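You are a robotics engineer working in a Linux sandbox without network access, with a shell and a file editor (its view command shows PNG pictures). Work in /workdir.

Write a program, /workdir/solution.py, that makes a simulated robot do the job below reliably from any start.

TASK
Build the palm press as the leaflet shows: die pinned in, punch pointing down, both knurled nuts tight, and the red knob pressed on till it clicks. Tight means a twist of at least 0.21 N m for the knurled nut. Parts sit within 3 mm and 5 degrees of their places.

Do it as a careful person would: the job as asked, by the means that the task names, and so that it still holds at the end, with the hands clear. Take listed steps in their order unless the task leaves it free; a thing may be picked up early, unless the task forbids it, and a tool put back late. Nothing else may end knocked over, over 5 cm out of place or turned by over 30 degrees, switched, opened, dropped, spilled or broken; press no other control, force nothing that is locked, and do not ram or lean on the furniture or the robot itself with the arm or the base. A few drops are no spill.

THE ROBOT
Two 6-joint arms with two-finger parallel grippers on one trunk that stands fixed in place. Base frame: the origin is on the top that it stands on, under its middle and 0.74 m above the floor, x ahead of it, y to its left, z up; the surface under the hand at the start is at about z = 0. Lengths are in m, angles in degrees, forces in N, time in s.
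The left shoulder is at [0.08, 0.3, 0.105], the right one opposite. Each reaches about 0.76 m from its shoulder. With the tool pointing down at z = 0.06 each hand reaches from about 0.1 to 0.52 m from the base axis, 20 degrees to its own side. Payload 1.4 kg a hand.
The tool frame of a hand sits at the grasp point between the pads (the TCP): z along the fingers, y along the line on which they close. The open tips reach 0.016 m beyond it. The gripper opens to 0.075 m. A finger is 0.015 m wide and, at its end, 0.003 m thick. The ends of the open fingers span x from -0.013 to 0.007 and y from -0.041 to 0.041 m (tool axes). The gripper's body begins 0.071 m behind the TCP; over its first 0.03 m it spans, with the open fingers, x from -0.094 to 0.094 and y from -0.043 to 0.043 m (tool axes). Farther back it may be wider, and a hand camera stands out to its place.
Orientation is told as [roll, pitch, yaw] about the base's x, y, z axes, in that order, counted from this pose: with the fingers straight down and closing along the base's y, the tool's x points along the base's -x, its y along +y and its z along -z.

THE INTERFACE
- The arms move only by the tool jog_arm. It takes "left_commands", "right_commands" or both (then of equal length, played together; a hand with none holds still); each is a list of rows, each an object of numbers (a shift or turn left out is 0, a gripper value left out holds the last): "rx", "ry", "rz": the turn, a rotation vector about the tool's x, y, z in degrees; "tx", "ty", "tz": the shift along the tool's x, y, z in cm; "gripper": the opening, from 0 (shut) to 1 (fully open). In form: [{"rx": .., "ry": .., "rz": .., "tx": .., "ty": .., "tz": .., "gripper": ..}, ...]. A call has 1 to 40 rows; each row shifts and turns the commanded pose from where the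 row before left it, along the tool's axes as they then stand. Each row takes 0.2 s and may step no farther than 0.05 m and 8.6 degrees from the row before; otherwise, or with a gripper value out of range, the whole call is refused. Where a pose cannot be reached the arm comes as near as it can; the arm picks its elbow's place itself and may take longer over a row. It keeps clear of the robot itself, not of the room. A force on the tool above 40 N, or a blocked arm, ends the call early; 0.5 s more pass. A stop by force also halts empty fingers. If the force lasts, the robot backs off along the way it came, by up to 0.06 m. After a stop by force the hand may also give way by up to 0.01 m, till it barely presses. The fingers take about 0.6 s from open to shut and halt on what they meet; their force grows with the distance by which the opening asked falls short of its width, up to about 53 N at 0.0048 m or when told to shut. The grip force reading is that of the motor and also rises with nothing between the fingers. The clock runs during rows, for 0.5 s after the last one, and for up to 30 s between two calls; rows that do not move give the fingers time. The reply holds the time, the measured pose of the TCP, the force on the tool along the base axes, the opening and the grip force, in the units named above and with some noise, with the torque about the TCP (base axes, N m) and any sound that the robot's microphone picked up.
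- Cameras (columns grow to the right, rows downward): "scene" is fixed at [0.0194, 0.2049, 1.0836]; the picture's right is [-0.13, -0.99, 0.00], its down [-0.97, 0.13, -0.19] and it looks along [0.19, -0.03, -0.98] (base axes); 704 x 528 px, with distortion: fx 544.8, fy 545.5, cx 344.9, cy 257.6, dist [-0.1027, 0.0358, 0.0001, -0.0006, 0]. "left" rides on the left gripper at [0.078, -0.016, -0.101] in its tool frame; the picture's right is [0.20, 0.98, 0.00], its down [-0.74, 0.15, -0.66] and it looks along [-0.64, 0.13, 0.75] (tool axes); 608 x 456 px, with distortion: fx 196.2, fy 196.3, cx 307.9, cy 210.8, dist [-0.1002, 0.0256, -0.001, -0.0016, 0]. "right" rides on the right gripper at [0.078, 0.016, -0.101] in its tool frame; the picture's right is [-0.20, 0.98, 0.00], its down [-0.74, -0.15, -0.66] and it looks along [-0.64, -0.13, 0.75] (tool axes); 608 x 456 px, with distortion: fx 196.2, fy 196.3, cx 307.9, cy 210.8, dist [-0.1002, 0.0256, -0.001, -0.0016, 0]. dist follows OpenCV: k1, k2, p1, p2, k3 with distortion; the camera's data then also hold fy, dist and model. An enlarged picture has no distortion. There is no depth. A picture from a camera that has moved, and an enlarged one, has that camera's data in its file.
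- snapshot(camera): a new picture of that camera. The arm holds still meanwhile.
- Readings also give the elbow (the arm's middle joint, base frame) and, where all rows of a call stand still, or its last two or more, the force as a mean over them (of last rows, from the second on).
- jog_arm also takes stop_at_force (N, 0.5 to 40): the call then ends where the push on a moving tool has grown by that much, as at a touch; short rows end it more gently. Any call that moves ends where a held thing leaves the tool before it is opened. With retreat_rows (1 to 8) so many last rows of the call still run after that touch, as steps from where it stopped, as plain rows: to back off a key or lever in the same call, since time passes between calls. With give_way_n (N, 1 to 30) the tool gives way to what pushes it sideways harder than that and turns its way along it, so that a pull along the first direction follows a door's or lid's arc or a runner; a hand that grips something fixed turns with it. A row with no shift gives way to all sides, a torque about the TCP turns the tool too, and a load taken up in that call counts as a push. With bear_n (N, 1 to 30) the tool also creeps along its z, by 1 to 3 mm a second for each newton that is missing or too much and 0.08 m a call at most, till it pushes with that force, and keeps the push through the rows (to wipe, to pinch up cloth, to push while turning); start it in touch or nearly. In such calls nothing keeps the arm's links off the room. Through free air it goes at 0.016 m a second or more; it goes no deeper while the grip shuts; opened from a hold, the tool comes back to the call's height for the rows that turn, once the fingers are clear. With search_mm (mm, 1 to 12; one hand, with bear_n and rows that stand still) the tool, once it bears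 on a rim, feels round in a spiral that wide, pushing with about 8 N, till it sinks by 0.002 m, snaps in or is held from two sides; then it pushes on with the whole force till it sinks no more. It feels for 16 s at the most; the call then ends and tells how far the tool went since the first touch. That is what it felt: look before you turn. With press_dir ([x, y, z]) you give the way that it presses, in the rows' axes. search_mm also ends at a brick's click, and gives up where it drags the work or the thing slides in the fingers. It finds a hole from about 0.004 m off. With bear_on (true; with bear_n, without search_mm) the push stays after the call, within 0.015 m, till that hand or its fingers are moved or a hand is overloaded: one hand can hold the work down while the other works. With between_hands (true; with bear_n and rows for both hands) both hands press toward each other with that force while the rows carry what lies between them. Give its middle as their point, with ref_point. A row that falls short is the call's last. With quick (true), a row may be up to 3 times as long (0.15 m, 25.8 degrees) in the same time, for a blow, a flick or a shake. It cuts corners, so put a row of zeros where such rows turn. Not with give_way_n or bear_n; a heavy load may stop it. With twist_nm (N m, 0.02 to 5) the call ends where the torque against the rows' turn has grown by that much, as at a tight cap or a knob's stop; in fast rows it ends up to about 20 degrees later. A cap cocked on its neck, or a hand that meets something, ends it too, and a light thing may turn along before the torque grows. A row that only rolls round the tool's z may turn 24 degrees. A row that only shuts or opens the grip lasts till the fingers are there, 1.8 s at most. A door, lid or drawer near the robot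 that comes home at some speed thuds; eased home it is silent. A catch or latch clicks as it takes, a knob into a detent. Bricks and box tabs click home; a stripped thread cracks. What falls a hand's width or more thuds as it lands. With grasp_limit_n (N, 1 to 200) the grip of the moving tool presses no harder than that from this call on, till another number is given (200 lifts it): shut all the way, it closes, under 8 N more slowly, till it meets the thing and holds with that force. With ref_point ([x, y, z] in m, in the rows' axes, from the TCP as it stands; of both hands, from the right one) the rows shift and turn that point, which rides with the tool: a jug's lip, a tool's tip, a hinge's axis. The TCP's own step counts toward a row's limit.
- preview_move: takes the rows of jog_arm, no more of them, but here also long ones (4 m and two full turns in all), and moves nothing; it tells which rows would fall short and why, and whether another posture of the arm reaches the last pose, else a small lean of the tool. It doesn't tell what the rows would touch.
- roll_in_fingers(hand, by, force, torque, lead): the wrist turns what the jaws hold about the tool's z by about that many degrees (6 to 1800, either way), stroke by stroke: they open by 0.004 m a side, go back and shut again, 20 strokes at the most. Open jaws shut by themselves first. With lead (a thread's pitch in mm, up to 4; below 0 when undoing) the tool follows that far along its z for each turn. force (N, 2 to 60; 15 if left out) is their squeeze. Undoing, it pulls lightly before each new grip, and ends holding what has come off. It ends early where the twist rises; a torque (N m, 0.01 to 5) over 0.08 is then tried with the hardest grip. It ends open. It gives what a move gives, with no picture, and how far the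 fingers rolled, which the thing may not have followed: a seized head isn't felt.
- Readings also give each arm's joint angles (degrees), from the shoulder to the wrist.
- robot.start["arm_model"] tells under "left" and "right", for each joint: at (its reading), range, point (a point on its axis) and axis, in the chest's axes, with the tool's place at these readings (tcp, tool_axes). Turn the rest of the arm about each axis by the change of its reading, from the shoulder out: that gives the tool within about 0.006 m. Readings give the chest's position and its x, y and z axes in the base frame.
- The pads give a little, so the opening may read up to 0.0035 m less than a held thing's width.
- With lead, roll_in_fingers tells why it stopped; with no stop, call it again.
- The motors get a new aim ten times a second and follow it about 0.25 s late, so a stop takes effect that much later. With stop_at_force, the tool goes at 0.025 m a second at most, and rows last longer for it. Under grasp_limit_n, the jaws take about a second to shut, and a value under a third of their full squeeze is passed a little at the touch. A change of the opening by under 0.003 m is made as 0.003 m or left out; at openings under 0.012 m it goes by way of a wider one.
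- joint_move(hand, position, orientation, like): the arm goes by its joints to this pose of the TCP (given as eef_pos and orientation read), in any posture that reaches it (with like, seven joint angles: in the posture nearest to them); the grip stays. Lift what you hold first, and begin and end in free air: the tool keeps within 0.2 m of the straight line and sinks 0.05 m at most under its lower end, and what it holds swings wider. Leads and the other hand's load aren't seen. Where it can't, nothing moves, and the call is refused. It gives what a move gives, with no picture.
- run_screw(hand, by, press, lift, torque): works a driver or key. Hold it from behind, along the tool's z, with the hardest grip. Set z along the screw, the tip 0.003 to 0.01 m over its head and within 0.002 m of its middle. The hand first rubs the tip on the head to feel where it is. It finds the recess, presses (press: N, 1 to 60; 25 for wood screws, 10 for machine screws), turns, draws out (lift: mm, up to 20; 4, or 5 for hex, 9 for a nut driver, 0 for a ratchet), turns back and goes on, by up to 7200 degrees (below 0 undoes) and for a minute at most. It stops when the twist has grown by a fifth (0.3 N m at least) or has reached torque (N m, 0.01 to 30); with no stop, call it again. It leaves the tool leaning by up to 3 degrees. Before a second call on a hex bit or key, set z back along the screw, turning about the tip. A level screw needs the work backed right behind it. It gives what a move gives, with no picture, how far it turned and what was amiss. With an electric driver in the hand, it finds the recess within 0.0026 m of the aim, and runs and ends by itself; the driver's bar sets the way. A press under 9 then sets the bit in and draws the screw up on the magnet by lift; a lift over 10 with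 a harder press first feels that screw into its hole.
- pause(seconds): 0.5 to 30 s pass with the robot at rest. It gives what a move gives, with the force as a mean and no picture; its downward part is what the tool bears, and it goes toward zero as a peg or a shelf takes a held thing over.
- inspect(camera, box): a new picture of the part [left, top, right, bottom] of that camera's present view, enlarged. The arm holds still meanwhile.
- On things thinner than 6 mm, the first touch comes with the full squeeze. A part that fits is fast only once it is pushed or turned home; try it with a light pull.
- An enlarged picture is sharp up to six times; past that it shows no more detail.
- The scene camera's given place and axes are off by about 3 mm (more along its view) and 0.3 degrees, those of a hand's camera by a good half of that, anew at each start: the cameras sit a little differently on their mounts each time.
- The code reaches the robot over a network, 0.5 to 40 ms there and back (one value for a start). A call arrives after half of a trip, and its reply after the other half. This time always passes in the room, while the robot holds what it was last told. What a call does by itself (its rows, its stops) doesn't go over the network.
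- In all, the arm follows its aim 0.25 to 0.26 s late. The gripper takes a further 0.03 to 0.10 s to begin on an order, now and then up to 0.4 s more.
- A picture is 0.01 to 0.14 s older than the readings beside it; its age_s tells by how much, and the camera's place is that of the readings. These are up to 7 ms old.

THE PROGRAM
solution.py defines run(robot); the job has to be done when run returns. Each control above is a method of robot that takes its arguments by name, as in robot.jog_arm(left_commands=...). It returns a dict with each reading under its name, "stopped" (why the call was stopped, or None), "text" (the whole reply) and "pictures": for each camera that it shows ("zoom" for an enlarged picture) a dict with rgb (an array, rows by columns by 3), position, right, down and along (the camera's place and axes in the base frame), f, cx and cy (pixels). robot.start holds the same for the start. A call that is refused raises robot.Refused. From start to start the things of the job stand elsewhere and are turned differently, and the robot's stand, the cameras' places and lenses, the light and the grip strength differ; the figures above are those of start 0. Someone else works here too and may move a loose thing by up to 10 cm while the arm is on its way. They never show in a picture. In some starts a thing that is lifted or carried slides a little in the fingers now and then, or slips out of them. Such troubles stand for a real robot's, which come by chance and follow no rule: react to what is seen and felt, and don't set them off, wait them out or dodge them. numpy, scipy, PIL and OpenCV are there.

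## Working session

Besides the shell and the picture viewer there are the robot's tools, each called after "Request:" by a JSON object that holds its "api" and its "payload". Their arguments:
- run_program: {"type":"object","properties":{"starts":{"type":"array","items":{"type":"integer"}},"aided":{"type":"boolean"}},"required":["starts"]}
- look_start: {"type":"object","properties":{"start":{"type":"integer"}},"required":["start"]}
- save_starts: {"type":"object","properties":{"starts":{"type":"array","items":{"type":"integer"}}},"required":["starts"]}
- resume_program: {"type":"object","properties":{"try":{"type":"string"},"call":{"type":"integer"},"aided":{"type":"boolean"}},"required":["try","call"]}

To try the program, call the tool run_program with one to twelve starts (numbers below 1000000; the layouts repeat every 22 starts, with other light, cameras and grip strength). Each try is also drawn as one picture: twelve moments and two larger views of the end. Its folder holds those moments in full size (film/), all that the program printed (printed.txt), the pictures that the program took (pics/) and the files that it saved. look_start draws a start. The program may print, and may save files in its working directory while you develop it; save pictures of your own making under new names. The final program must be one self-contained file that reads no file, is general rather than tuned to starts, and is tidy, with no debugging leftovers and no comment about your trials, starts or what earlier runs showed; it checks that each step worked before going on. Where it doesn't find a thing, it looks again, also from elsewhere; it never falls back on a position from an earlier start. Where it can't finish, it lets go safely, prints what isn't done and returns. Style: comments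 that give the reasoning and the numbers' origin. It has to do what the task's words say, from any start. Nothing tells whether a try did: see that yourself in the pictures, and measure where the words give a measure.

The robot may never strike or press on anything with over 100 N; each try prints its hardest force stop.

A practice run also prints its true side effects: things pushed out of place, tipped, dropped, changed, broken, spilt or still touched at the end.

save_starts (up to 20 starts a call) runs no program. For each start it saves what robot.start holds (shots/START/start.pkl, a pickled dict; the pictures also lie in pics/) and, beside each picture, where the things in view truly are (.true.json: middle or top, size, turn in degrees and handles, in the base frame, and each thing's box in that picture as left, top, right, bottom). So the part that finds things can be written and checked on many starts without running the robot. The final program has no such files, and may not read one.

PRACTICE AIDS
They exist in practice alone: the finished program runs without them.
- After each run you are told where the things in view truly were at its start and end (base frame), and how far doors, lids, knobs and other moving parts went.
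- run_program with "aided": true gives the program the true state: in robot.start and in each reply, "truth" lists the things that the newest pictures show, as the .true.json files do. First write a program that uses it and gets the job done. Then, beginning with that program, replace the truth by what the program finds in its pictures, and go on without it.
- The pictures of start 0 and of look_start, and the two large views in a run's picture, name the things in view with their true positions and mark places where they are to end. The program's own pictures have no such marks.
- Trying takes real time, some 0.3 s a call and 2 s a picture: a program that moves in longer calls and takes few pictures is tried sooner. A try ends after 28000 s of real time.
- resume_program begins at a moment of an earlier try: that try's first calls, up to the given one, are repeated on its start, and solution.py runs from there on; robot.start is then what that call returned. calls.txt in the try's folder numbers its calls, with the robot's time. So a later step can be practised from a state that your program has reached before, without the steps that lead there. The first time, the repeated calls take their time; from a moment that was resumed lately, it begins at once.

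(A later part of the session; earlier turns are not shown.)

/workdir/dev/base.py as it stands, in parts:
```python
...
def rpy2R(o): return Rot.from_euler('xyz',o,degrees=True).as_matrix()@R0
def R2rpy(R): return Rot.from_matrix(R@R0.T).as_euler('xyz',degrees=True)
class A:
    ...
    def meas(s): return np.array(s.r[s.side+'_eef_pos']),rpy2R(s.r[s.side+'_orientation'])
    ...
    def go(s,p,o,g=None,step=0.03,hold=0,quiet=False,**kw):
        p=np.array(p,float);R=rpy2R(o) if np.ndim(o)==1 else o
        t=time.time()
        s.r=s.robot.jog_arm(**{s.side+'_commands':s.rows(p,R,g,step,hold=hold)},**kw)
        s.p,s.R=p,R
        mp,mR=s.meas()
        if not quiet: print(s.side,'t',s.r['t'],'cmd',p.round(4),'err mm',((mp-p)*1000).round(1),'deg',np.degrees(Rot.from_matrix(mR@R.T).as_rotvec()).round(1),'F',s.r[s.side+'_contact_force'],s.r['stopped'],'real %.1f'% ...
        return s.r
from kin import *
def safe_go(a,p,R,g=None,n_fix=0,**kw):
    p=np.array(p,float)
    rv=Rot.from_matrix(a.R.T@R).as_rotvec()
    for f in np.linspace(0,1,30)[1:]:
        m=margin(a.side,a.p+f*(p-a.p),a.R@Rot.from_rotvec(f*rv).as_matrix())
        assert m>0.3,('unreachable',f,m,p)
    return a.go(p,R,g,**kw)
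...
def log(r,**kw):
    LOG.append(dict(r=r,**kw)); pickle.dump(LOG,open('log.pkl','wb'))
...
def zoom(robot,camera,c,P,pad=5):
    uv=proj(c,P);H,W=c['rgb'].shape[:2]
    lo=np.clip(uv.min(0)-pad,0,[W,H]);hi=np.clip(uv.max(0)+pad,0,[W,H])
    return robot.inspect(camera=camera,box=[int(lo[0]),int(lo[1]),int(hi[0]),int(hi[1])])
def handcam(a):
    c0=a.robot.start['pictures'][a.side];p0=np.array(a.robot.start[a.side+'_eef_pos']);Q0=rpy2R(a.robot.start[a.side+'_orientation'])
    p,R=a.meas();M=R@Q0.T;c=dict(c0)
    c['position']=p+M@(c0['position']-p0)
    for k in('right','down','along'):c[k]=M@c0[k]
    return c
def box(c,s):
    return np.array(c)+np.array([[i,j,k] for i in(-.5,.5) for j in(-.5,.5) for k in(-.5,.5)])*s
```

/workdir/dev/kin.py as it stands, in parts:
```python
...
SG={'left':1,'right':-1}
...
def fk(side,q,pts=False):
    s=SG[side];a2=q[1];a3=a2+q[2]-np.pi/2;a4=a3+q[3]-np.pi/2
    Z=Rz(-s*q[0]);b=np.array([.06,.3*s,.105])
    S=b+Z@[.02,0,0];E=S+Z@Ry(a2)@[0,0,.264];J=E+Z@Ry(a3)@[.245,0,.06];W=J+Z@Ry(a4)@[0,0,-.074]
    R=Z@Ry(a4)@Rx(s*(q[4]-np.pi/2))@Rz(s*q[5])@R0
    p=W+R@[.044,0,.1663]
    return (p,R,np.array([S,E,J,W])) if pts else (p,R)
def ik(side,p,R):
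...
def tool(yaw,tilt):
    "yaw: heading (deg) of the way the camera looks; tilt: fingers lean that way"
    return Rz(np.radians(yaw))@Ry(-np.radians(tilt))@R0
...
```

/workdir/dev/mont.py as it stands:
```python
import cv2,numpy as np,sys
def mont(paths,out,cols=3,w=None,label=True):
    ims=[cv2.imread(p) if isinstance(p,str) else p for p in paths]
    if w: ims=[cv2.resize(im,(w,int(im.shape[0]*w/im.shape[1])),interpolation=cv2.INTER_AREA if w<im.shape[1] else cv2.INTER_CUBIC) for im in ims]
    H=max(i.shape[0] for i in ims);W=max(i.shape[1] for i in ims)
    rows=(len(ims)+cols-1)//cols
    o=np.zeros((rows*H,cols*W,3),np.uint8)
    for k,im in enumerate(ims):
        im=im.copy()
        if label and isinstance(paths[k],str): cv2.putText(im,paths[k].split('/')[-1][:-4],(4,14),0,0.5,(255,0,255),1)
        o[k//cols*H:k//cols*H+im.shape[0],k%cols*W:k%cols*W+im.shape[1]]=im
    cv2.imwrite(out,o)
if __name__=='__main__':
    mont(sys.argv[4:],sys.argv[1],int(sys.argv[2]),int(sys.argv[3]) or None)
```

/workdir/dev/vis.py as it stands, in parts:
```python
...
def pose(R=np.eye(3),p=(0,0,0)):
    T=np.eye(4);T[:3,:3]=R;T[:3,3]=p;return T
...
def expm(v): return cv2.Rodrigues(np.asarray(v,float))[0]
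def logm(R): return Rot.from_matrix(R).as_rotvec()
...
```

View /workdir/view/a.png

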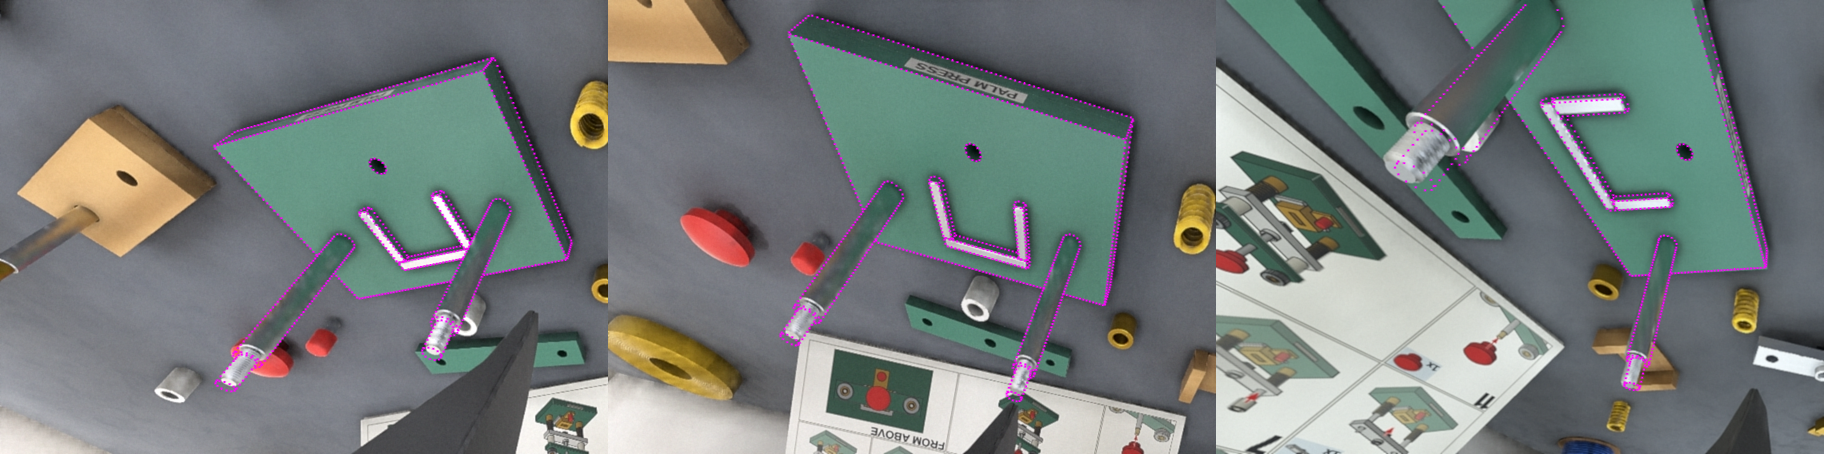

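```bash
cd /workdir; cat > dev/cal3.py <<'E'
import sys;sys.path.insert(0,'/workdir/dev')
from base import *;from vis import *
from scipy.optimize import least_squares
np.set_printoptions(precision=2,suppress=True,linewidth=200)
O=pickle.load(open('/workdir/dev/cal2.pkl','rb'))
TB=pose(p=[.285,.08,0])
def grav(side,q):
    def U(q):
        p,R,(S,E,J,W)=fk(side,q,True)
        return 9.81*(1.47*(S[2]+E[2])/2+1.0*(E[2]+J[2])/2+.45*J[2]+.4*W[2]+.75*(W+R@[0,0,.07])[2])
    return np.array([-(U(q+1e-5*e)-U(q))/1e-5 for e in np.eye(6)])
for side in('left','right'):
    D=[]
    for s,arm,T,C,sc in O:
        if s!=side or sc<.75: continue
        X=pose(rpy2R(arm[s+'_orientation']),arm[s+'_eef_pos']);M=inv(X)@C
        q=ik(side,X[:3,3],X[:3,:3])
        D.append((q,M,TB@inv(T)@C,grav(side,q)))
    print(side,len(D),np.std([d[1][:3,3] for d in D],0)*1000,D[0][1][:3,3])
    for use in([0,0,0],[1,0,0],[0,1,0],[1,1,0],[1,1,1],[1,0,1]):
        def res(x,pr=True):
            r=[]
            for q,M,C,g in D:
                p,R=fk(side,q+np.radians(x[:6]+use[0]*x[6:12]*g));Cp=pose(expm(np.radians(x[21:24])*use[2]),x[18:21]/1000*use[2])@pose(R,p)@M@pose(expm(np.radians(x[15:18])*use[1]),x[12:15]/1000*use[1])
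                A,B=Cp@inv(M),C@inv(M)
                r+=[(A[:3,3]-B[:3,3])*1000,np.degrees(logm(A[:3,:3]@B[:3,:3].T))*4]
            return np.r_[np.concatenate(r),x*.2] if pr else np.array(r).reshape(-1,6)
        x=least_squares(res,np.zeros(24)).x
        print(use,'rms',res(x,False).std(0)/[1,1,1,4,4,4],'\n   off',x[:6],'sag',x[6:12],'cam',x[12:18],'base',x[18:])
        if use==[1,1,1]: print(np.c_[res(x,False)/[1,1,1,4,4,4],[d[3] for d in D]])
E
python3 dev/cal3.py
```

```text
left 15 [0.18 0.28 0.2 ] [ 0.08 -0.02 -0.1 ]
[0, 0, 0] rms [1.39 2.33 1.25 0.27 0.26 0.16] 
   off [-1.61  0.88  0.43  1.37  0.   -0.22] sag [0. 0. 0. 0. 0. 0.] cam [0. 0. 0. 0. 0. 0.] base [0. 0. 0. 0. 0. 0.]
[1, 0, 0] rms [1.14 1.83 1.11 0.4  0.19 0.17] 
   off [-1.59  0.94  0.59  0.64 -0.   -0.18] sag [ 0.   -0.02 -0.03  1.68 -1.59  0.  ] cam [0. 0. 0. 0. 0. 0.] base [0. 0. 0. 0. 0. 0.]
[0, 1, 0] rms [1.24 1.73 1.32 0.21 0.15 0.14] 
   off [-0.87  0.23  1.52  0.96  0.31 -0.73] sag [ 0. -0. -0. -0. -0. -0.] cam [ 0.09  3.78  1.4   0.03  0.7  -1.03] base [0. 0. 0. 0. 0. 0.]
[1, 1, 0] rms [0.99 1.53 1.23 0.22 0.13 0.15] 
   off [-0.99  0.17  1.08 -0.24  0.48 -0.53] sag [ 0.   -0.01  0.12  1.79 -2.22  0.  ] cam [ 0.11  4.17  0.15  0.47  0.36 -0.91] base [0. 0. 0. 0. 0. 0.]
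[1, 1, 1] rms [0.32 0.3  0.47 0.08 0.09 0.09] 
   off [-1.88  0.39 -0.17  2.11 -0.19  0.79] sag [-0.    0.05  0.12  0.81 -0.33  0.  ] cam [ 0.08 -0.75  1.5   0.2   0.68 -0.68] base [ 2.12  5.37 -3.67  0.02 -1.14 -2.1 ]
[[ 0.31  0.16  0.09  0.05  0.09  0.05 -0.    3.3   5.3   0.42  0.14 -0.  ]
 [-0.32  0.3  -0.5  -0.02 -0.17 -0.14 -0.    3.63  5.23  0.32  0.   -0.  ]
 [-0.    0.07 -0.77 -0.1  -0.13  0.04 -0.    2.52  5.03  0.51  0.16 -0.  ]
 [-0.17  0.09  0.11  0.02 -0.05  0.01 -0.    4.81  5.28  0.35 -0.1  -0.  ]
 [ 0.72 -0.15  0.25  0.16  0.17  0.13 -0.    3.11  5.14  0.61 -0.08 -0.  ]
 [-0.3  -0.59  0.54  0.1   0.08 -0.11 -0.    5.6   5.21  0.22  0.04 -0.  ]
 [ 0.31 -0.13  0.35  0.05  0.09  0.02 -0.    4.6   5.08  0.53 -0.09 -0.  ]
 [-0.3  -0.27  0.11 -0.02 -0.04 -0.02 -0.    0.91  5.16  0.61 -0.08 -0.  ]
 [ 0.2   0.49 -0.59  0.06  0.05  0.09 -0.    3.45  5.38  0.46  0.05 -0.  ]
 [-0.35 -0.49 -0.29 -0.06  0.03 -0.17 -0.    5.1   5.24  0.39  0.01 -0.  ]
 [-0.51  0.14 -0.36 -0.05 -0.06 -0.1  -0.    6.71  5.19  0.26  0.02 -0.  ]
 [ 0.12 -0.21  0.64  0.09  0.04  0.07 -0.    1.62  5.13  0.62 -0.06 -0.  ]
 [-0.1  -0.13  0.37 -0.07 -0.12  0.05 -0.    4.07  5.37  0.35 -0.16 -0.  ]
 [ 0.    0.06  0.75  0.02  0.06  0.04 -0.    2.92  5.33  0.46 -0.14 -0.  ]
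 [ 0.31  0.43 -0.55 -0.17 -0.08  0.07 -0.    1.44  5.17  0.35  0.07 -0.  ]]
[1, 0, 1] rms [0.45 0.75 0.47 0.11 0.1  0.1 ] 
   off [-2.13  0.18  0.18  1.7  -0.12  1.52] sag [-0.    0.06  0.13  1.18  0.01  0.  ] cam [-0.  0.  0.  0. -0. -0.] base [ 2.26  5.77 -3.35  0.01 -0.97 -2.16]
right 13 [0.28 0.19 0.13] [ 0.08  0.02 -0.1 ]
[0, 0, 0] rms [1.81 2.78 2.72 0.32 0.3  0.15] 
   off [ 2.27 -2.7   2.5  -3.02  0.49  3.12] sag [0. 0. 0. 0. 0. 0.] cam [0. 0. 0. 0. 0. 0.] base [0. 0. 0. 0. 0. 0.]
[1, 0, 0] rms [1.54 3.01 1.07 0.39 0.23 0.17] 
   off [ 2.28 -4.28  3.15 -3.34  0.54  3.14] sag [ 0.    0.24 -0.1   0.56  1.85  0.  ] cam [0. 0. 0. 0. 0. 0.] base [0. 0. 0. 0. 0. 0.]
[0, 1, 0] rms [1.53 2.55 1.79 0.26 0.22 0.17] 
   off [ 1.71 -1.3  -0.29 -1.52 -0.54  1.87] sag [ 0. -0. -0.  0.  0. -0.] cam [ 1.08 -8.01 -1.6  -0.54 -1.04  0.08] base [0. 0. 0. 0. 0. 0.]
[1, 1, 0] rms [1.19 2.69 0.7  0.25 0.2  0.17] 
   off [ 1.86 -2.93 -1.61 -1.63 -0.36  2.01] sag [ 0.    0.2   0.24  0.84  1.09 -0.  ] cam [ 1.   -8.64  1.01 -0.37 -1.03  0.11] base [0. 0. 0. 0. 0. 0.]
[1, 1, 1] rms [0.32 0.18 0.25 0.09 0.11 0.13] 
   off [ 2.36  0.27 -1.55 -3.39 -1.18  0.48] sag [ 0.    0.04  0.17  0.45  0.04 -0.  ] cam [-0.27 -2.38 -1.96  0.08 -0.44  0.16] base [-1.    0.15 -0.11 -0.09 -0.6  -2.8 ]
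[[-0.13  0.29 -0.11  0.15  0.1  -0.09 -0.    4.1   5.71  0.61  0.04 -0.  ]
 [ 0.09 -0.03 -0.01  0.04 -0.01 -0.16 -0.    5.47  5.36  0.35 -0.04 -0.  ]
 [-0.44  0.38 -0.02 -0.1  -0.16  0.2  -0.    6.3   5.29  0.45 -0.04 -0.  ]
 [ 0.26 -0.   -0.31  0.1   0.06 -0.14 -0.    6.9   5.09  0.41 -0.02 -0.  ]
 [ 0.35 -0.12  0.11  0.07 -0.04 -0.07 -0.    5.02  5.36  0.42  0.08 -0.  ]
 [ 0.43 -0.13 -0.15  0.01  0.06  0.01 -0.    5.72  5.53  0.52  0.05 -0.  ]
 [-0.15  0.    0.04  0.07  0.25 -0.09 -0.    8.22  5.3   0.38  0.02 -0.  ]
 [ 0.1  -0.29 -0.31  0.06 -0.11 -0.05 -0.    6.69  5.27  0.35 -0.09 -0.  ]
 [ 0.36 -0.16  0.08 -0.06 -0.06 -0.17 -0.    5.22  5.16  0.57 -0.02 -0.  ]
 [-0.04  0.22  0.62 -0.19 -0.05  0.21 -0.    4.49  5.47  0.64 -0.04 -0.  ]
 [-0.72 -0.06 -0.14 -0.05 -0.06  0.2  -0.    8.32  5.19  0.3  -0.04 -0.  ]
 [-0.08 -0.14  0.38 -0.01  0.13  0.1  -0.    7.68  5.56  0.57 -0.13 -0.  ]
 [ 0.01  0.05 -0.17 -0.1  -0.14  0.02 -0.    3.94  5.53  0.61 -0.05 -0.  ]]
[1, 0, 1] rms [0.95 0.66 0.35 0.09 0.11 0.17] 
   off [ 2.43  0.03 -1.5  -3.14 -1.02  0.83] sag [ 0.    0.05  0.2   0.44  2.02 -0.  ] cam [-0. -0. -0.  0.  0. -0.] base [-1.02  0.18 -1.72 -0.01 -0.69 -2.94]
```

```bash
cd /workdir; cat > solution.py <<'E'
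import sys,os
sys.path.insert(0,'/workdir/dev')
from base import *
def run(robot):
    L=A(robot,'left');R=A(robot,'right')
    rng=np.random.default_rng(0);D=[]
    for a in (L,R):
        s=SG[a.side]
        p=np.array([0.34,0.22*s,0.18]);T=tool(-20*s,20)
        a.r=robot.joint_move(hand=a.side,position=list(p),orientation=list(R2rpy(T)));a.p,a.R=p,T
        q0=ik(a.side,p,T);q=q0.copy();v=np.zeros(6)
        for i in range(70):
            if i%7==0: v=rng.choice([-1,1],6)*rng.uniform(.05,.5,6);v=np.where(abs(q-q0)>.04,-np.sign(q-q0)*abs(v),v)
            q=q+np.radians(v)
            a.go(*fk(a.side,q),quiet=True,hold=(2 if i>=35 else 0))
            D.append((a.side,q.copy(),ik(a.side,*a.meas()),a.r[a.side+'_contact_force']))
    pickle.dump(D,open('fr.pkl','wb'))
E
```

```text
(no output)
```

Request:
{"api": "run_program", "payload": {"starts": [0], "aided": true}}

```text
start 0: the program ran to its end; ended at 134 s after 142 calls; force stops 0; side effects: none; picture: runs/007_start0/film.png
truly, at the start (base frame, m): brass die middle [0.212, 0.49, 0.01], turned 134.0 degrees; red die pin middle [0.373, -0.069, 0.018], turned -87.0 degrees; ram plate middle [0.198, 0.298, 0.019], turned 155.0 degrees; green crosshead middle [0.432, 0.061, 0.006], turned -96.0 degrees; push rod middle [0.246, -0.13, 0.049], turned -77.0 degrees; brass collar middle [0.164, 0.068, 0.01], turned 163.0 degrees; yellow press spring middle [0.494, 0.399, 0.02], turned -162.0 degrees; white spacer middle [0.402, -0.275, 0.014], turned -38.0 degrees; brass collar middle [0.374, 0.182, 0.01], turned -120.0 degrees; yellow press spring middle [0.261, 0.212, 0.02], turned -46.0 degrees; white spacer middle [0.377, 0.061, 0.014], turned 76.0 degrees; red palm knob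 middle [0.383, -0.146, 0.015], turned 59.0 degrees; knurled nut middle [0.141, 0.139, 0.009], turned 172.0 degrees; knurled nut middle [0.149, -0.073, 0.009], turned 158.0 degrees; wooden rest middle [0.405, 0.29, 0.012], turned -90.0 degrees; press base middle [0.285, 0.08, 0.074], turned -90.0 degrees
truly, at the end (base frame, m): brass die middle [0.212, 0.49, 0.01], turned 134.0 degrees; red die pin middle [0.373, -0.069, 0.018], turned -87.0 degrees; ram plate middle [0.198, 0.298, 0.019], turned 155.0 degrees; green crosshead middle [0.432, 0.061, 0.006], turned -96.0 degrees; push rod middle [0.246, -0.13, 0.049], turned -77.0 degrees; brass collar middle [0.164, 0.068, 0.01], turned 163.0 degrees; yellow press spring middle [0.494, 0.399, 0.02], turned -162.0 degrees; white spacer middle [0.402, -0.275, 0.014], turned -38.0 degrees; brass collar middle [0.374, 0.182, 0.01], turned -120.0 degrees; yellow press spring middle [0.261, 0.212, 0.02], turned -46.0 degrees; white spacer middle [0.377, 0.061, 0.014], turned 76.0 degrees; red palm knob middle [0.383, -0.146, 0.015], turned 59.0 degrees; knurled nut middle [0.141, 0.139, 0.009], turned 172.0 degrees; knurled nut middle [0.149, -0.073, 0.009], turned 158.0 degrees; wooden rest middle [0.405, 0.29, 0.012], turned -90.0 degrees; pin block middle [0.24, -0.104, 0.011], turned -77.0 degrees
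```

```bash
cd /workdir; cat > dev/plot.py <<'E'
import numpy as np,cv2
def plot(series,w=900,h=170,title=''):
    im=np.full((h,w,3),255,np.uint8);lo=min(np.min(s) for s in series);hi=max(np.max(s) for s in series)+1e-9
    for s,c in zip(series,[(255,0,0),(0,0,255),(0,150,0),(0,0,0),(200,0,200),(0,180,220)]):
        P=np.c_[np.linspace(40,w-5,len(s)),h-8-(np.array(s)-lo)/(hi-lo)*(h-16)].astype(np.int32);cv2.polylines(im,[P],False,c,1,cv2.LINE_AA)
    if lo<0<hi: y=int(h-8+lo/(hi-lo)*(h-16));cv2.line(im,(40,y),(w,y),(180,180,180))
    cv2.putText(im,'%.2f '%hi+title,(0,12),0,.4,(0,0,0));cv2.putText(im,'%.2f'%lo,(0,h-3),0,.4,(0,0,0));return im
E
python3 - <<'E'
import sys;sys.path.insert(0,'/workdir/dev')
from plot import *;from mont import mont;import pickle,glob
D=pickle.load(open(sorted(glob.glob('/workdir/runs/*/fr.pkl'))[-1],'rb'));ims=[]
for j in range(6):
  for s in('left','right'):
    c=np.degrees([d[1][j] for d in D if d[0]==s]);m=np.degrees([d[2][j] for d in D if d[0]==s])
    ims.append(plot([c-c.mean(),m-c.mean(),(m-c)*3],title=s+str(j+1)))
mont(ims,'/workdir/view/a.png',2)
E
```

```text
(no output)
```

View /workdir/view/a.png

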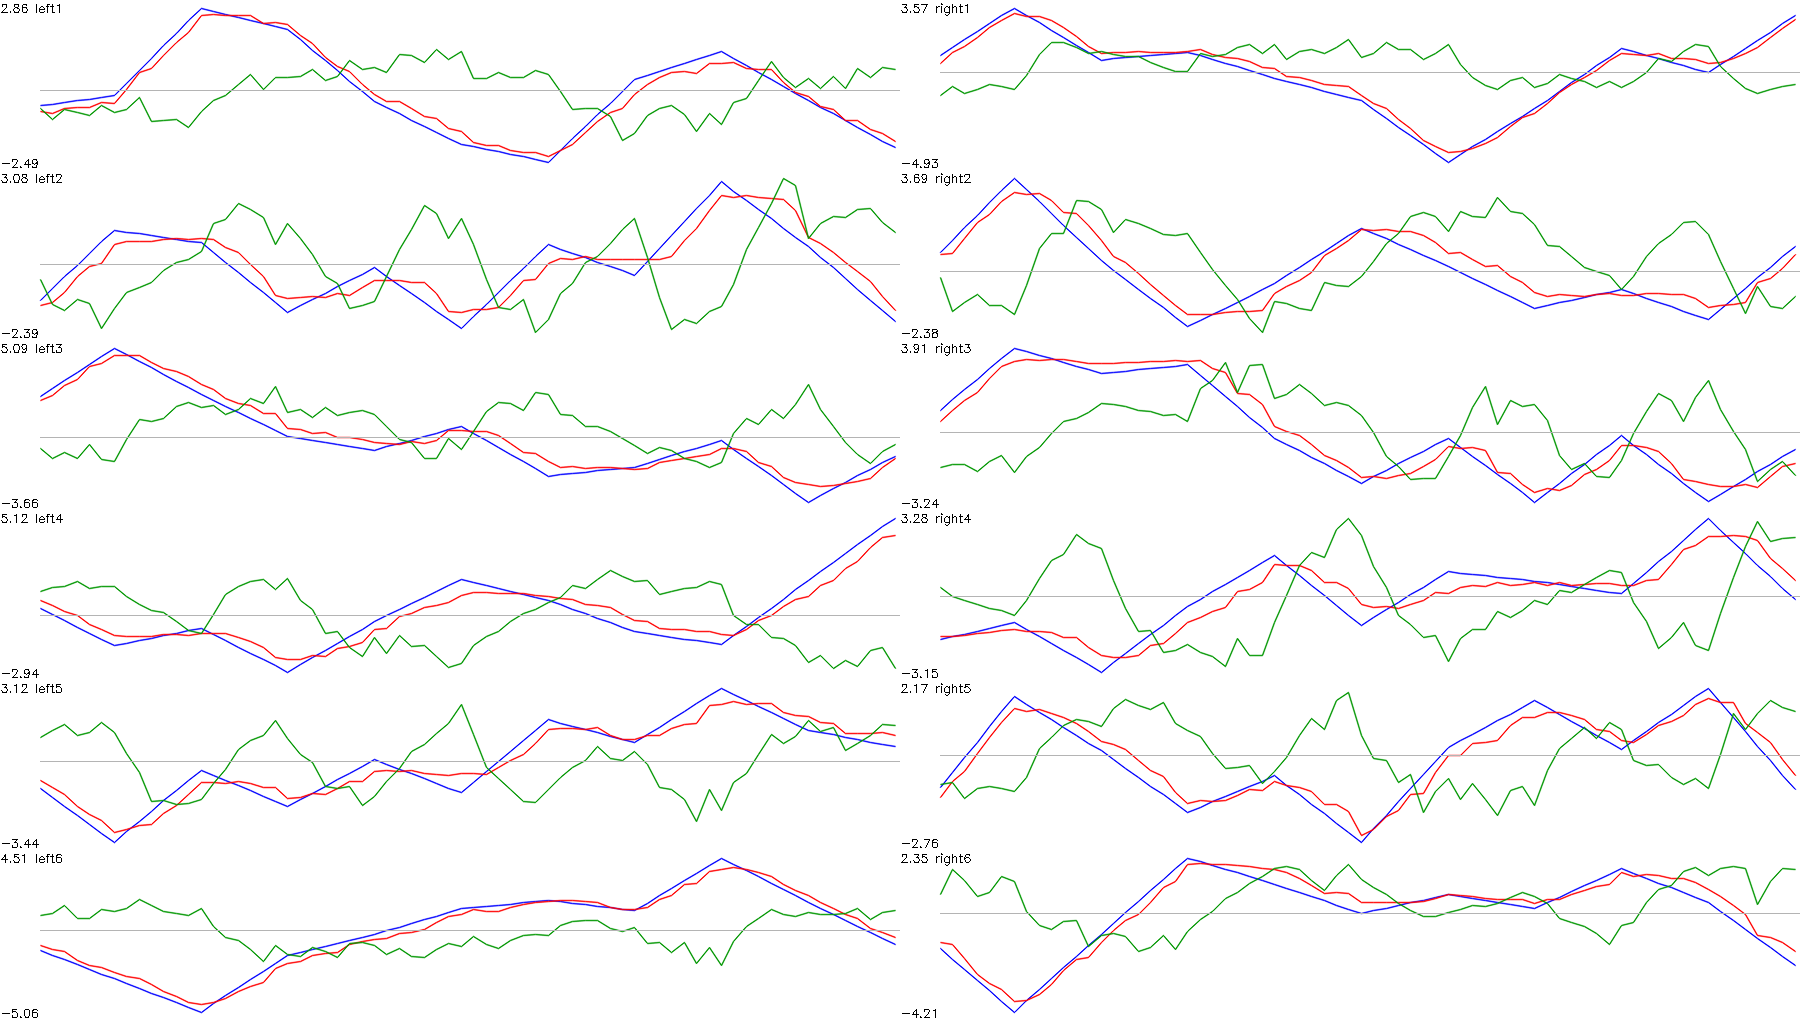

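```bash
cd /workdir; cat > solution.py <<'E'
import sys,os
sys.path.insert(0,'/workdir/dev')
from base import *
def run(robot):
    L=A(robot,'left');R=A(robot,'right')
    def head(a,p): return np.degrees(np.arctan2(p[1]-.3*SG[a.side],p[0]-.06))
    def up(a,p):
        d=np.array(p[:2])-[.06,.3*SG[a.side]];r=np.linalg.norm(d);d=d*np.clip(r,.2,.45)/r
        safe_go(a,[.06+d[0],.3*SG[a.side]+d[1],.22],tool(head(a,p),30),quiet=True)
    def view(a,name,c,s,poses):
        c=np.array(c);up(a,c)
        for dh,tilt,back,dz in poses:
            h=head(a,c)+dh;T=tool(h,tilt);p=c+[-back*np.cos(np.radians(h)),-back*np.sin(np.radians(h)),dz]
            try: safe_go(a,p,T,quiet=True,hold=1)
            except AssertionError as e: print(name,e);continue
            log(zoom(robot,a.side,handcam(a),box(c,s),16),name=name,c=c,arm=a.r,side=a.side)
        up(a,c)
    std=[(0,0,-.02,.05),(30,15,0,.04),(-30,25,0,.04)]
    view(L,'die',[.212,.49,.01],[.06,.06,.02],std)
    view(L,'spring',[.494,.399,.02],[.02,.02,.04],[(0,10,0,.05),(20,30,0,.05)])
    view(L,'ram',[.198,.298,.019],[.14,.07,.038],[(0,0,-.06,.08),(70,10,-.02,.05),(-70,10,-.02,.05),(-100,30,0,.04),(-100,40,0,.04)])
    view(L,'collar',[.164,.068,.01],[.02,.02,.02],[(0,0,-.02,.05),(30,15,0,.04),(30,35,0,.04)])
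    view(L,'post',[.297,.138,.138],[.02,.02,.03],[(0,25,0,.045),(30,35,0,.045),(-30,45,0,.04)])
    view(L,'cross',[.432,.061,.006],[.04,.15,.012],[(0,15,0,.16)])
    up(L,[.3,.3])
    view(R,'nut',[.149,-.073,.009],[.03,.03,.018],[(0,0,-.02,.05),(-30,15,0,.04),(-30,42,0,.04)])
    view(R,'spacer',[.402,-.275,.014],[.02,.02,.028],std)
    view(R,'knob',[.383,-.146,.015],[.04,.04,.03],[(-20,10,0,.05),(-25,43,0,.04)])
    view(R,'pin',[.373,-.069,.018],[.02,.02,.035],[(-20,10,0,.05),(0,30,0,.06)])
    view(R,'rod',[.246,-.13,.05],[.02,.02,.09],[(0,20,0,.09),(0,40,0,.08)])
    view(R,'rodtip',[.246,-.13,.08],[.01,.01,.02],[(0,40,0,.05)])
    view(R,'post',[.297,.022,.138],[.02,.02,.03],[(0,25,0,.045),(-20,45,0,.04)])
E
```

```text
(no output)
```

Request:
{"api": "run_program", "payload": {"starts": [0], "aided": true}}

```text
start 0: the program crashed; ended at 37 s after 27 calls; force stops 0; side effects: none; picture: runs/008_start0/film.png
truly, at the start (base frame, m): brass die middle [0.212, 0.49, 0.01], turned 134.0 degrees; red die pin middle [0.373, -0.069, 0.018], turned -87.0 degrees; ram plate middle [0.198, 0.298, 0.019], turned 155.0 degrees; green crosshead middle [0.432, 0.061, 0.006], turned -96.0 degrees; push rod middle [0.246, -0.13, 0.049], turned -77.0 degrees; brass collar middle [0.164, 0.068, 0.01], turned 163.0 degrees; yellow press spring middle [0.494, 0.399, 0.02], turned -162.0 degrees; white spacer middle [0.402, -0.275, 0.014], turned -38.0 degrees; brass collar middle [0.374, 0.182, 0.01], turned -120.0 degrees; yellow press spring middle [0.261, 0.212, 0.02], turned -46.0 degrees; white spacer middle [0.377, 0.061, 0.014], turned 76.0 degrees; red palm knob middle [0.383, -0.146, 0.015], turned 59.0 degrees; knurled nut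 middle [0.141, 0.139, 0.009], turned 172.0 degrees; knurled nut middle [0.149, -0.073, 0.009], turned 158.0 degrees; wooden rest middle [0.405, 0.29, 0.012], turned -90.0 degrees; press base middle [0.285, 0.08, 0.074], turned -90.0 degrees
truly, at the end (base frame, m): brass die middle [0.212, 0.49, 0.01], turned 134.0 degrees; red die pin middle [0.373, -0.069, 0.018], turned -87.0 degrees; ram plate middle [0.198, 0.298, 0.019], turned 155.0 degrees; green crosshead middle [0.432, 0.061, 0.006], turned -96.0 degrees; push rod middle [0.246, -0.13, 0.049], turned -77.0 degrees; brass collar middle [0.164, 0.068, 0.01], turned 163.0 degrees; yellow press spring middle [0.494, 0.399, 0.02], turned -162.0 degrees; white spacer middle [0.402, -0.275, 0.014], turned -38.0 degrees; brass collar middle [0.374, 0.182, 0.01], turned -120.0 degrees; yellow press spring middle [0.261, 0.212, 0.02], turned -46.0 degrees; white spacer middle [0.377, 0.061, 0.014], turned 76.0 degrees; red palm knob middle [0.383, -0.146, 0.015], turned 59.0 degrees; knurled nut middle [0.141, 0.139, 0.009], turned 172.0 degrees; knurled nut middle [0.149, -0.073, 0.009], turned 158.0 degrees; wooden rest middle [0.405, 0.29, 0.012], turned -90.0 degrees; press base middle [0.285, 0.08, 0.074], turned -90.0 degrees
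ram ('unreachable', np.float64(0.9655172413793103), np.float64(-0.13967144928496428), array([0.198, 0.298, 0.059]))
ram ('unreachable', np.float64(0.8275862068965517), np.float64(-1.971882294134202), array([0.198, 0.298, 0.059]))
Traceback (most recent call last):
  File "solution.py", line 22, in run
    view(L,'collar',[.164,.068,.01],[.02,.02,.02],[(0,0,-.02,.05),(30,15,0,.04),(30,35,0,.04)])
    ~~~~^^^^^^^^^^^^^^^^^^^^^^^^^^^^^^^^^^^^^^^^^^^^^^^^^^^^^^^^^^^^^^^^^^^^^^^^^^^^^^^^^^^^^^^
  File "solution.py", line 16, in view
    log(zoom(robot,a.side,handcam(a),box(c,s),16),name=name,c=c,arm=a.r,side=a.side)
        ~~~~^^^^^^^^^^^^^^^^^^^^^^^^^^^^^^^^^^^^^
  File "/workdir/dev/base.py", line 50, in zoom
    return robot.inspect(camera=camera,box=[int(lo[0]),int(lo[1]),int(hi[0]),int(hi[1])])
           ~~~~~~~~~~~~~^^^^^^^^^^^^^^^^^^^^^^^^^^^^^^^^^^^^^^^^^^^^^^^^^^^^^^^^^^^^^^^^^
Refused: the box must be [left, top, right, bottom]
```

```bash
cd /workdir; python3 - <<'E'
import sys;sys.path.insert(0,'/workdir/dev')
from mont import mont;import pickle,glob,cv2
D=pickle.load(open('/workdir/runs/008_start0/log.pkl','rb'));ims=[]
for i,e in enumerate(D):
    im=e['r']['pictures']['zoom']['rgb'][::-1,::-1,::-1].copy();cv2.putText(im,str(i)+e['name'],(5,25),0,.9,(255,0,255),2);ims.append(im)
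print(len(ims))
mont(ims[:16],'/workdir/view/a.png',4,500);mont(ims[16:],'/workdir/view/b.png',4,500)
E
```

```text
9Traceback (most recent call last):
  File "<stdin>", line 7, in <module>
  File "/workdir/dev/mont.py", line 5, in mont
    H=max(i.shape[0] for i in ims);W=max(i.shape[1] for i in ims)
ValueError: max() iterable argument is empty
```

View /workdir/view/a.png

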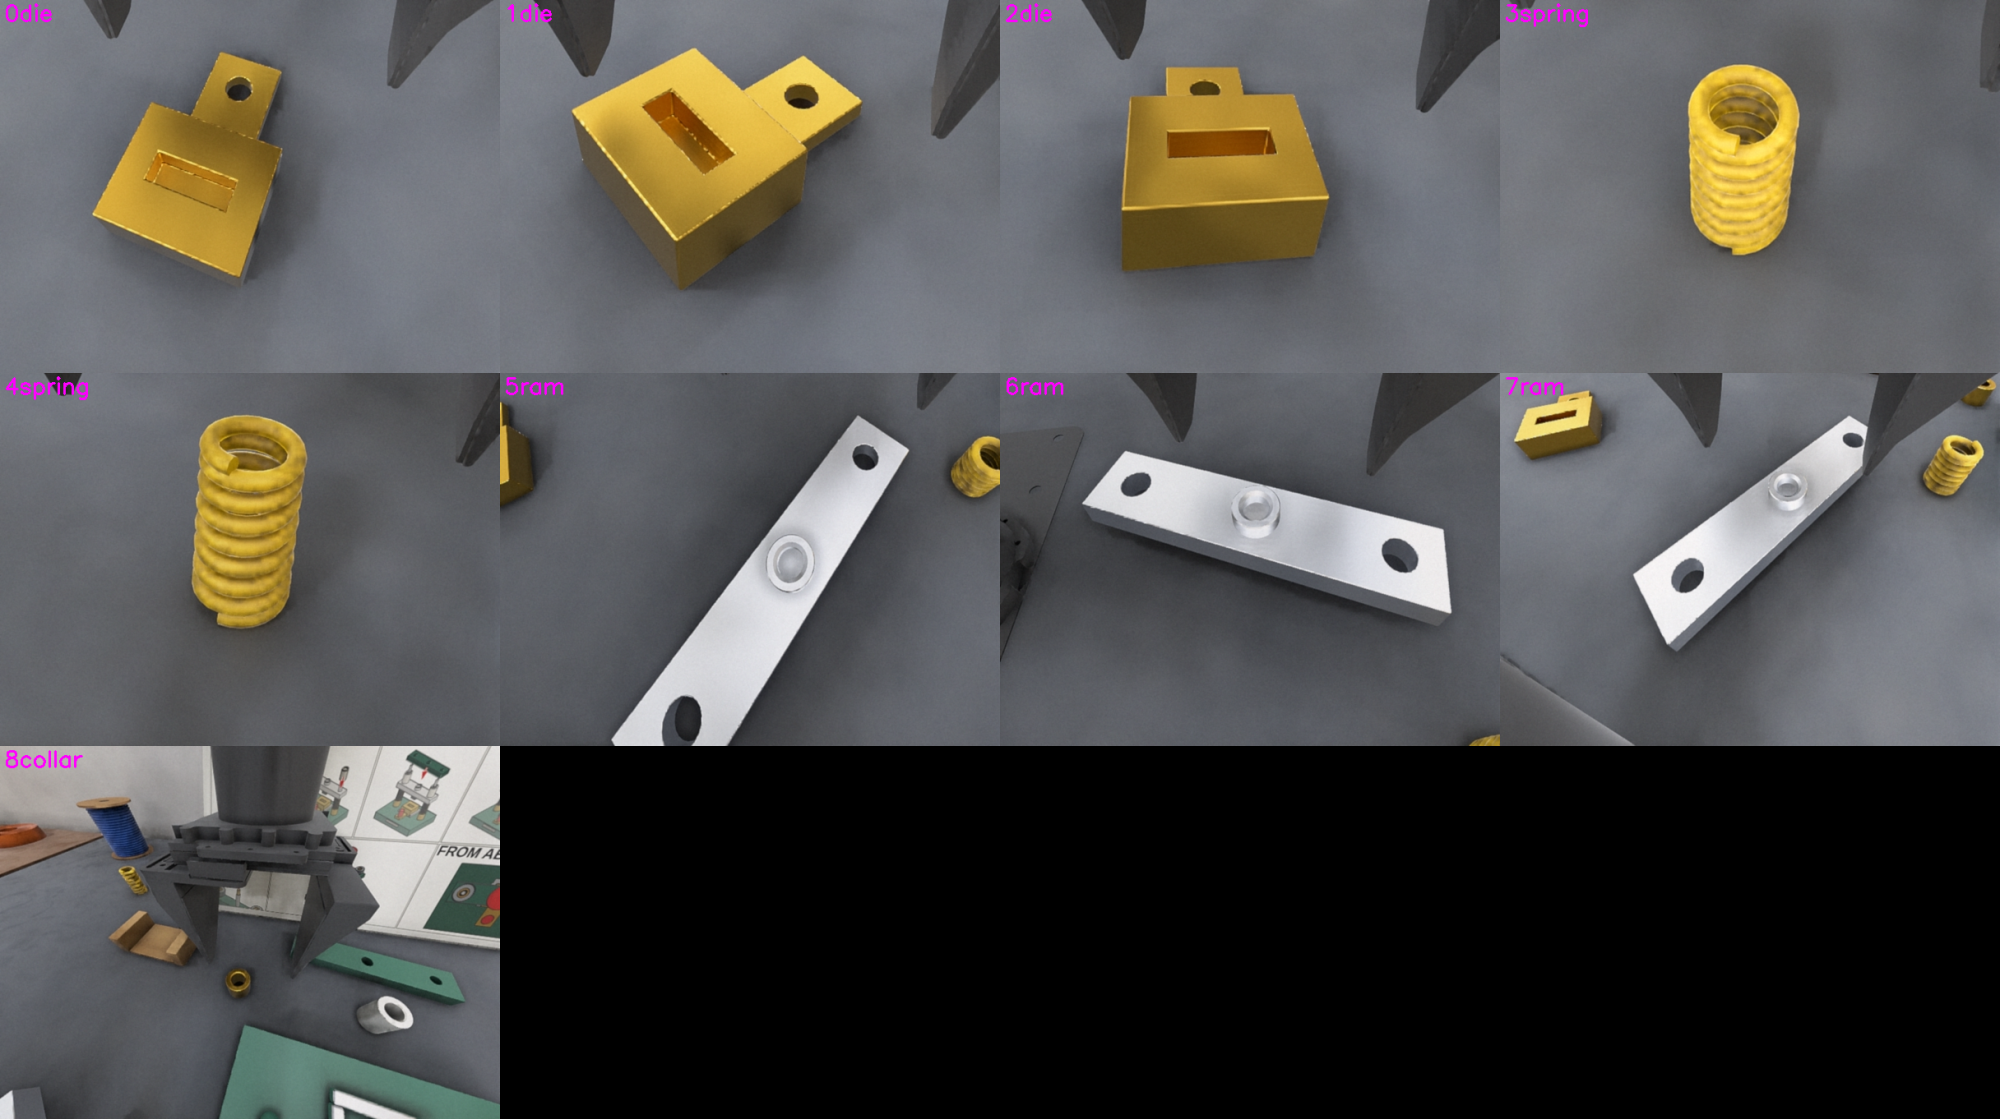

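View /workdir/view/b.png

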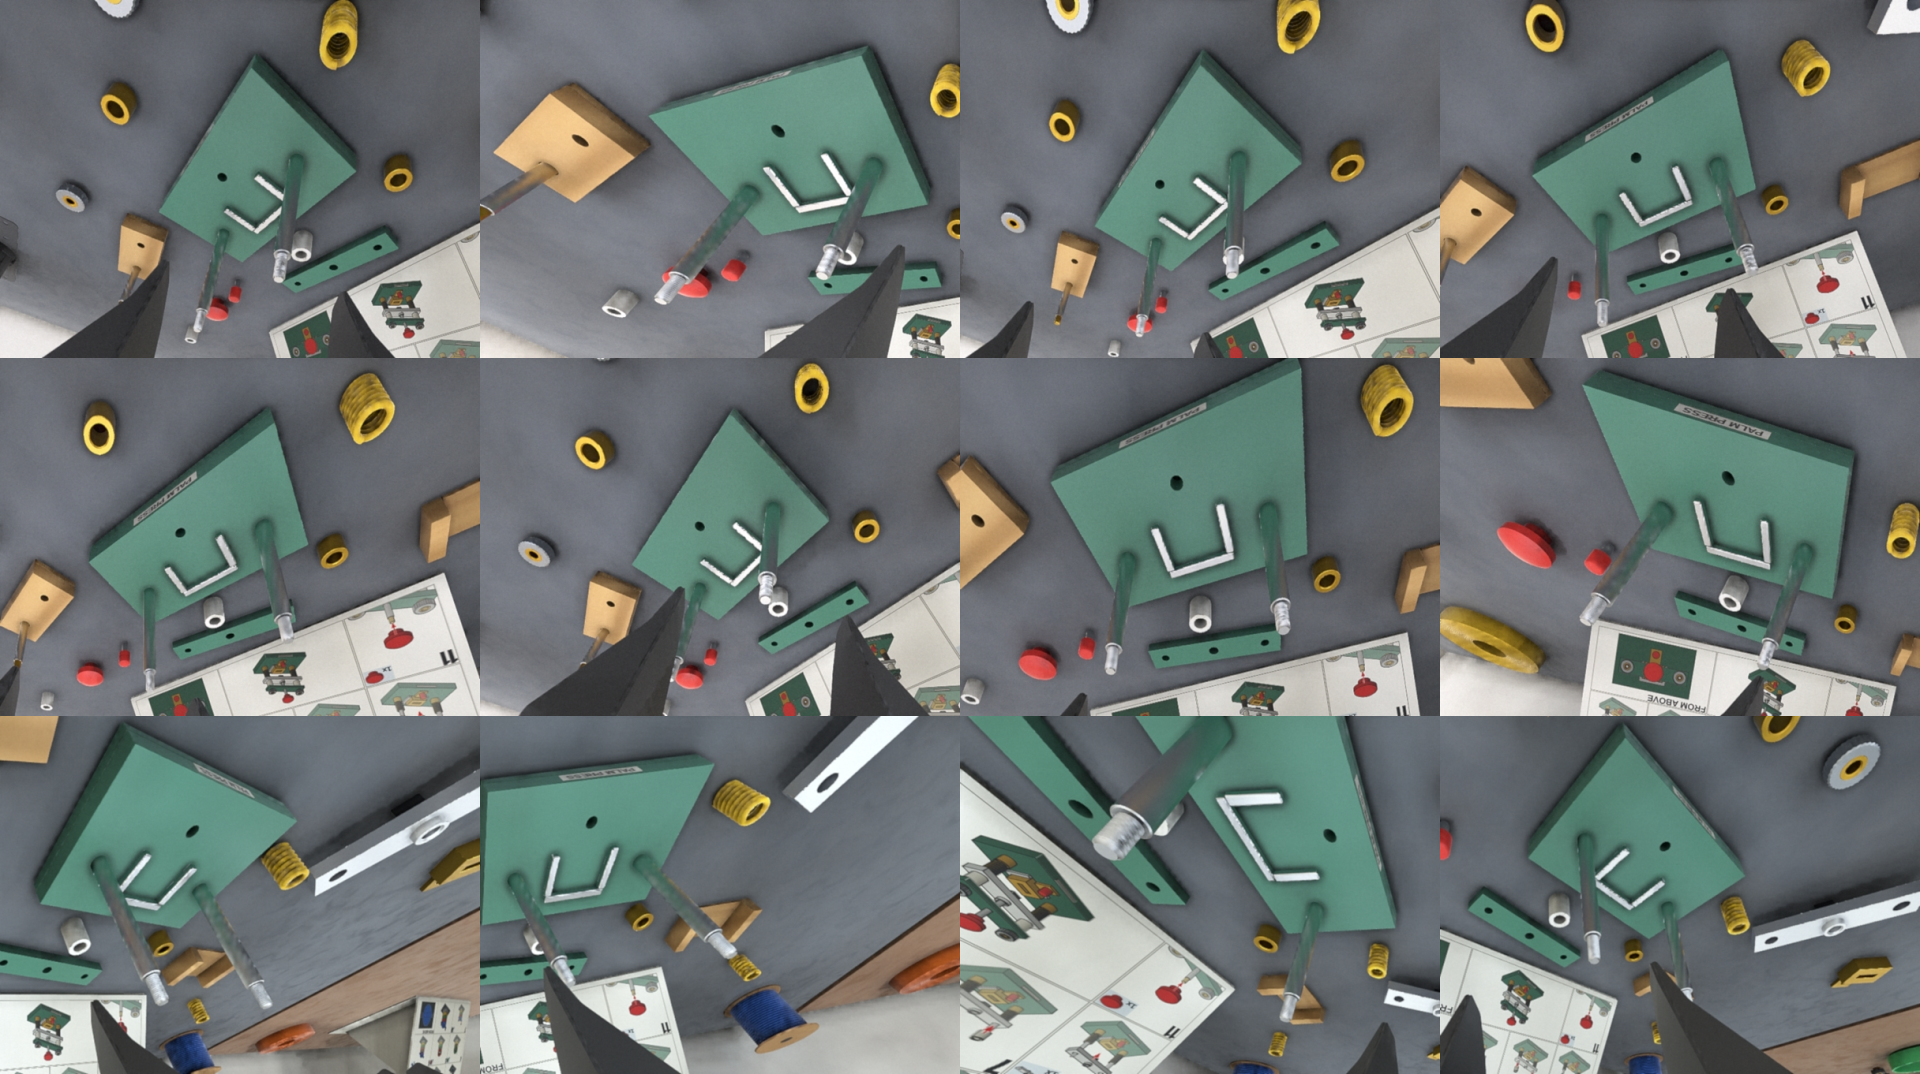

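```bash
cd /workdir; python3 - <<'E'
s=open('dev/base.py').read()
s=s.replace("        mp,mR=s.meas()\n","        mp,mR=s.meas()\n        for l in s.r['text'].split('\\n'):\n            if 'reach' in l or 'short' in l or 'clear' in l: print('!!',p.round(3),l)\n        if np.linalg.norm(mp-p)>.015: print('!! off',p,mp,s.r['stopped']);s.p,s.R=mp,mR\n")
open('dev/base.py','w').write(s)
s=open('solution.py').read()
s=s.replace("    view(L,'die'","    #view(L,'die'").replace("    view(L,'spring'","    #view(L,'spring'").replace("    view(L,'ram'","    #view(L,'ram'")
s=s.replace("    std=","    safe_go(L,[.36,.3,.22],tool(0,30));safe_go(R,[.36,-.3,.22],tool(0,30))\n    std=")
s=s.replace("            log(zoom","            if np.linalg.norm(a.p-p)>.01: continue\n            log(zoom")
open('solution.py','w').write(s)
E
cat runs/008_start0/calls.txt | tail -6
```

```text
21 28.3 s inspect
22 30.9 s jog_arm
23 33.5 s jog_arm
24 35.5 s jog_arm
25 35.5 s inspect
26 37.3 s jog_arm
```

Request:
{"api": "run_program", "payload": {"starts": [0], "aided": true}}

```text
start 0: the program ran to its end; ended at 78 s after 66 calls; force stops 0; side effects: none; picture: runs/009_start0/film.png
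truly, at the start (base frame, m): brass die middle [0.212, 0.49, 0.01], turned 134.0 degrees; red die pin middle [0.373, -0.069, 0.018], turned -87.0 degrees; ram plate middle [0.198, 0.298, 0.019], turned 155.0 degrees; green crosshead middle [0.432, 0.061, 0.006], turned -96.0 degrees; push rod middle [0.246, -0.13, 0.049], turned -77.0 degrees; brass collar middle [0.164, 0.068, 0.01], turned 163.0 degrees; yellow press spring middle [0.494, 0.399, 0.02], turned -162.0 degrees; white spacer middle [0.402, -0.275, 0.014], turned -38.0 degrees; brass collar middle [0.374, 0.182, 0.01], turned -120.0 degrees; yellow press spring middle [0.261, 0.212, 0.02], turned -46.0 degrees; white spacer middle [0.377, 0.061, 0.014], turned 76.0 degrees; red palm knob middle [0.383, -0.146, 0.015], turned 59.0 degrees; knurled nut middle [0.141, 0.139, 0.009], turned 172.0 degrees; knurled nut middle [0.149, -0.073, 0.009], turned 158.0 degrees; wooden rest middle [0.405, 0.29, 0.012], turned -90.0 degrees; press base middle [0.285, 0.08, 0.074], turned -90.0 degrees
truly, at the end (base frame, m): brass die middle [0.212, 0.49, 0.01], turned 134.0 degrees; red die pin middle [0.373, -0.069, 0.018], turned -87.0 degrees; ram plate middle [0.198, 0.298, 0.019], turned 155.0 degrees; green crosshead middle [0.432, 0.061, 0.006], turned -96.0 degrees; brass collar middle [0.164, 0.068, 0.01], turned 163.0 degrees; yellow press spring middle [0.494, 0.399, 0.02], turned -162.0 degrees; brass collar middle [0.374, 0.182, 0.01], turned -120.0 degrees; yellow press spring middle [0.261, 0.212, 0.02], turned -46.0 degrees; white spacer middle [0.377, 0.061, 0.014], turned 76.0 degrees; red palm knob middle [0.383, -0.146, 0.015], turned 59.0 degrees; knurled nut middle [0.141, 0.139, 0.009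], turned 172.0 degrees; knurled nut middle [0.149, -0.073, 0.009], turned 158.0 degrees; press base middle [0.285, 0.08, 0.074], turned -90.0 degrees; wooden rest middle [0.405, 0.29, 0.012], turned -90.0 degrees; pin block middle [0.24, -0.103, 0.011], turned -77.0 degrees; leaflet middle [0.584, 0.063, 0.133], turned -87.0 degrees
left t 1.6 cmd [0.36 0.3  0.22] err mm [-1.1 -2.1 -1.4] deg [-0.3  0.7 -0.1] F [0.6, -0.8, 0.1] None real 0.4
right t 3.1 cmd [ 0.36 -0.3   0.22] err mm [-0.3  3.2 -0.5] deg [0.3 0.4 0. ] F [2.8, 0.9, 3.2] None real 0.4
!! off [ 0.383 -0.146  0.055] [ 0.3953 -0.1354  0.083 ] None
!! off [ 0.383 -0.146  0.22 ] [ 0.378  -0.1469  0.193 ] None
```

```bash
cd /workdir; python3 - <<'E'
import sys;sys.path.insert(0,'/workdir/dev')
from mont import mont;import pickle,glob,cv2
D=pickle.load(open('/workdir/runs/009_start0/log.pkl','rb'));ims=[]
for i,e in enumerate(D):
    im=e['r']['pictures']['zoom']['rgb'][::-1,::-1,::-1].copy();cv2.putText(im,str(i)+e['name'],(5,25),0,.9,(255,0,255),2);ims.append(im)
print(len(ims))
mont(ims,'/workdir/view/a.png',5,400)
E
```

```text
21
```

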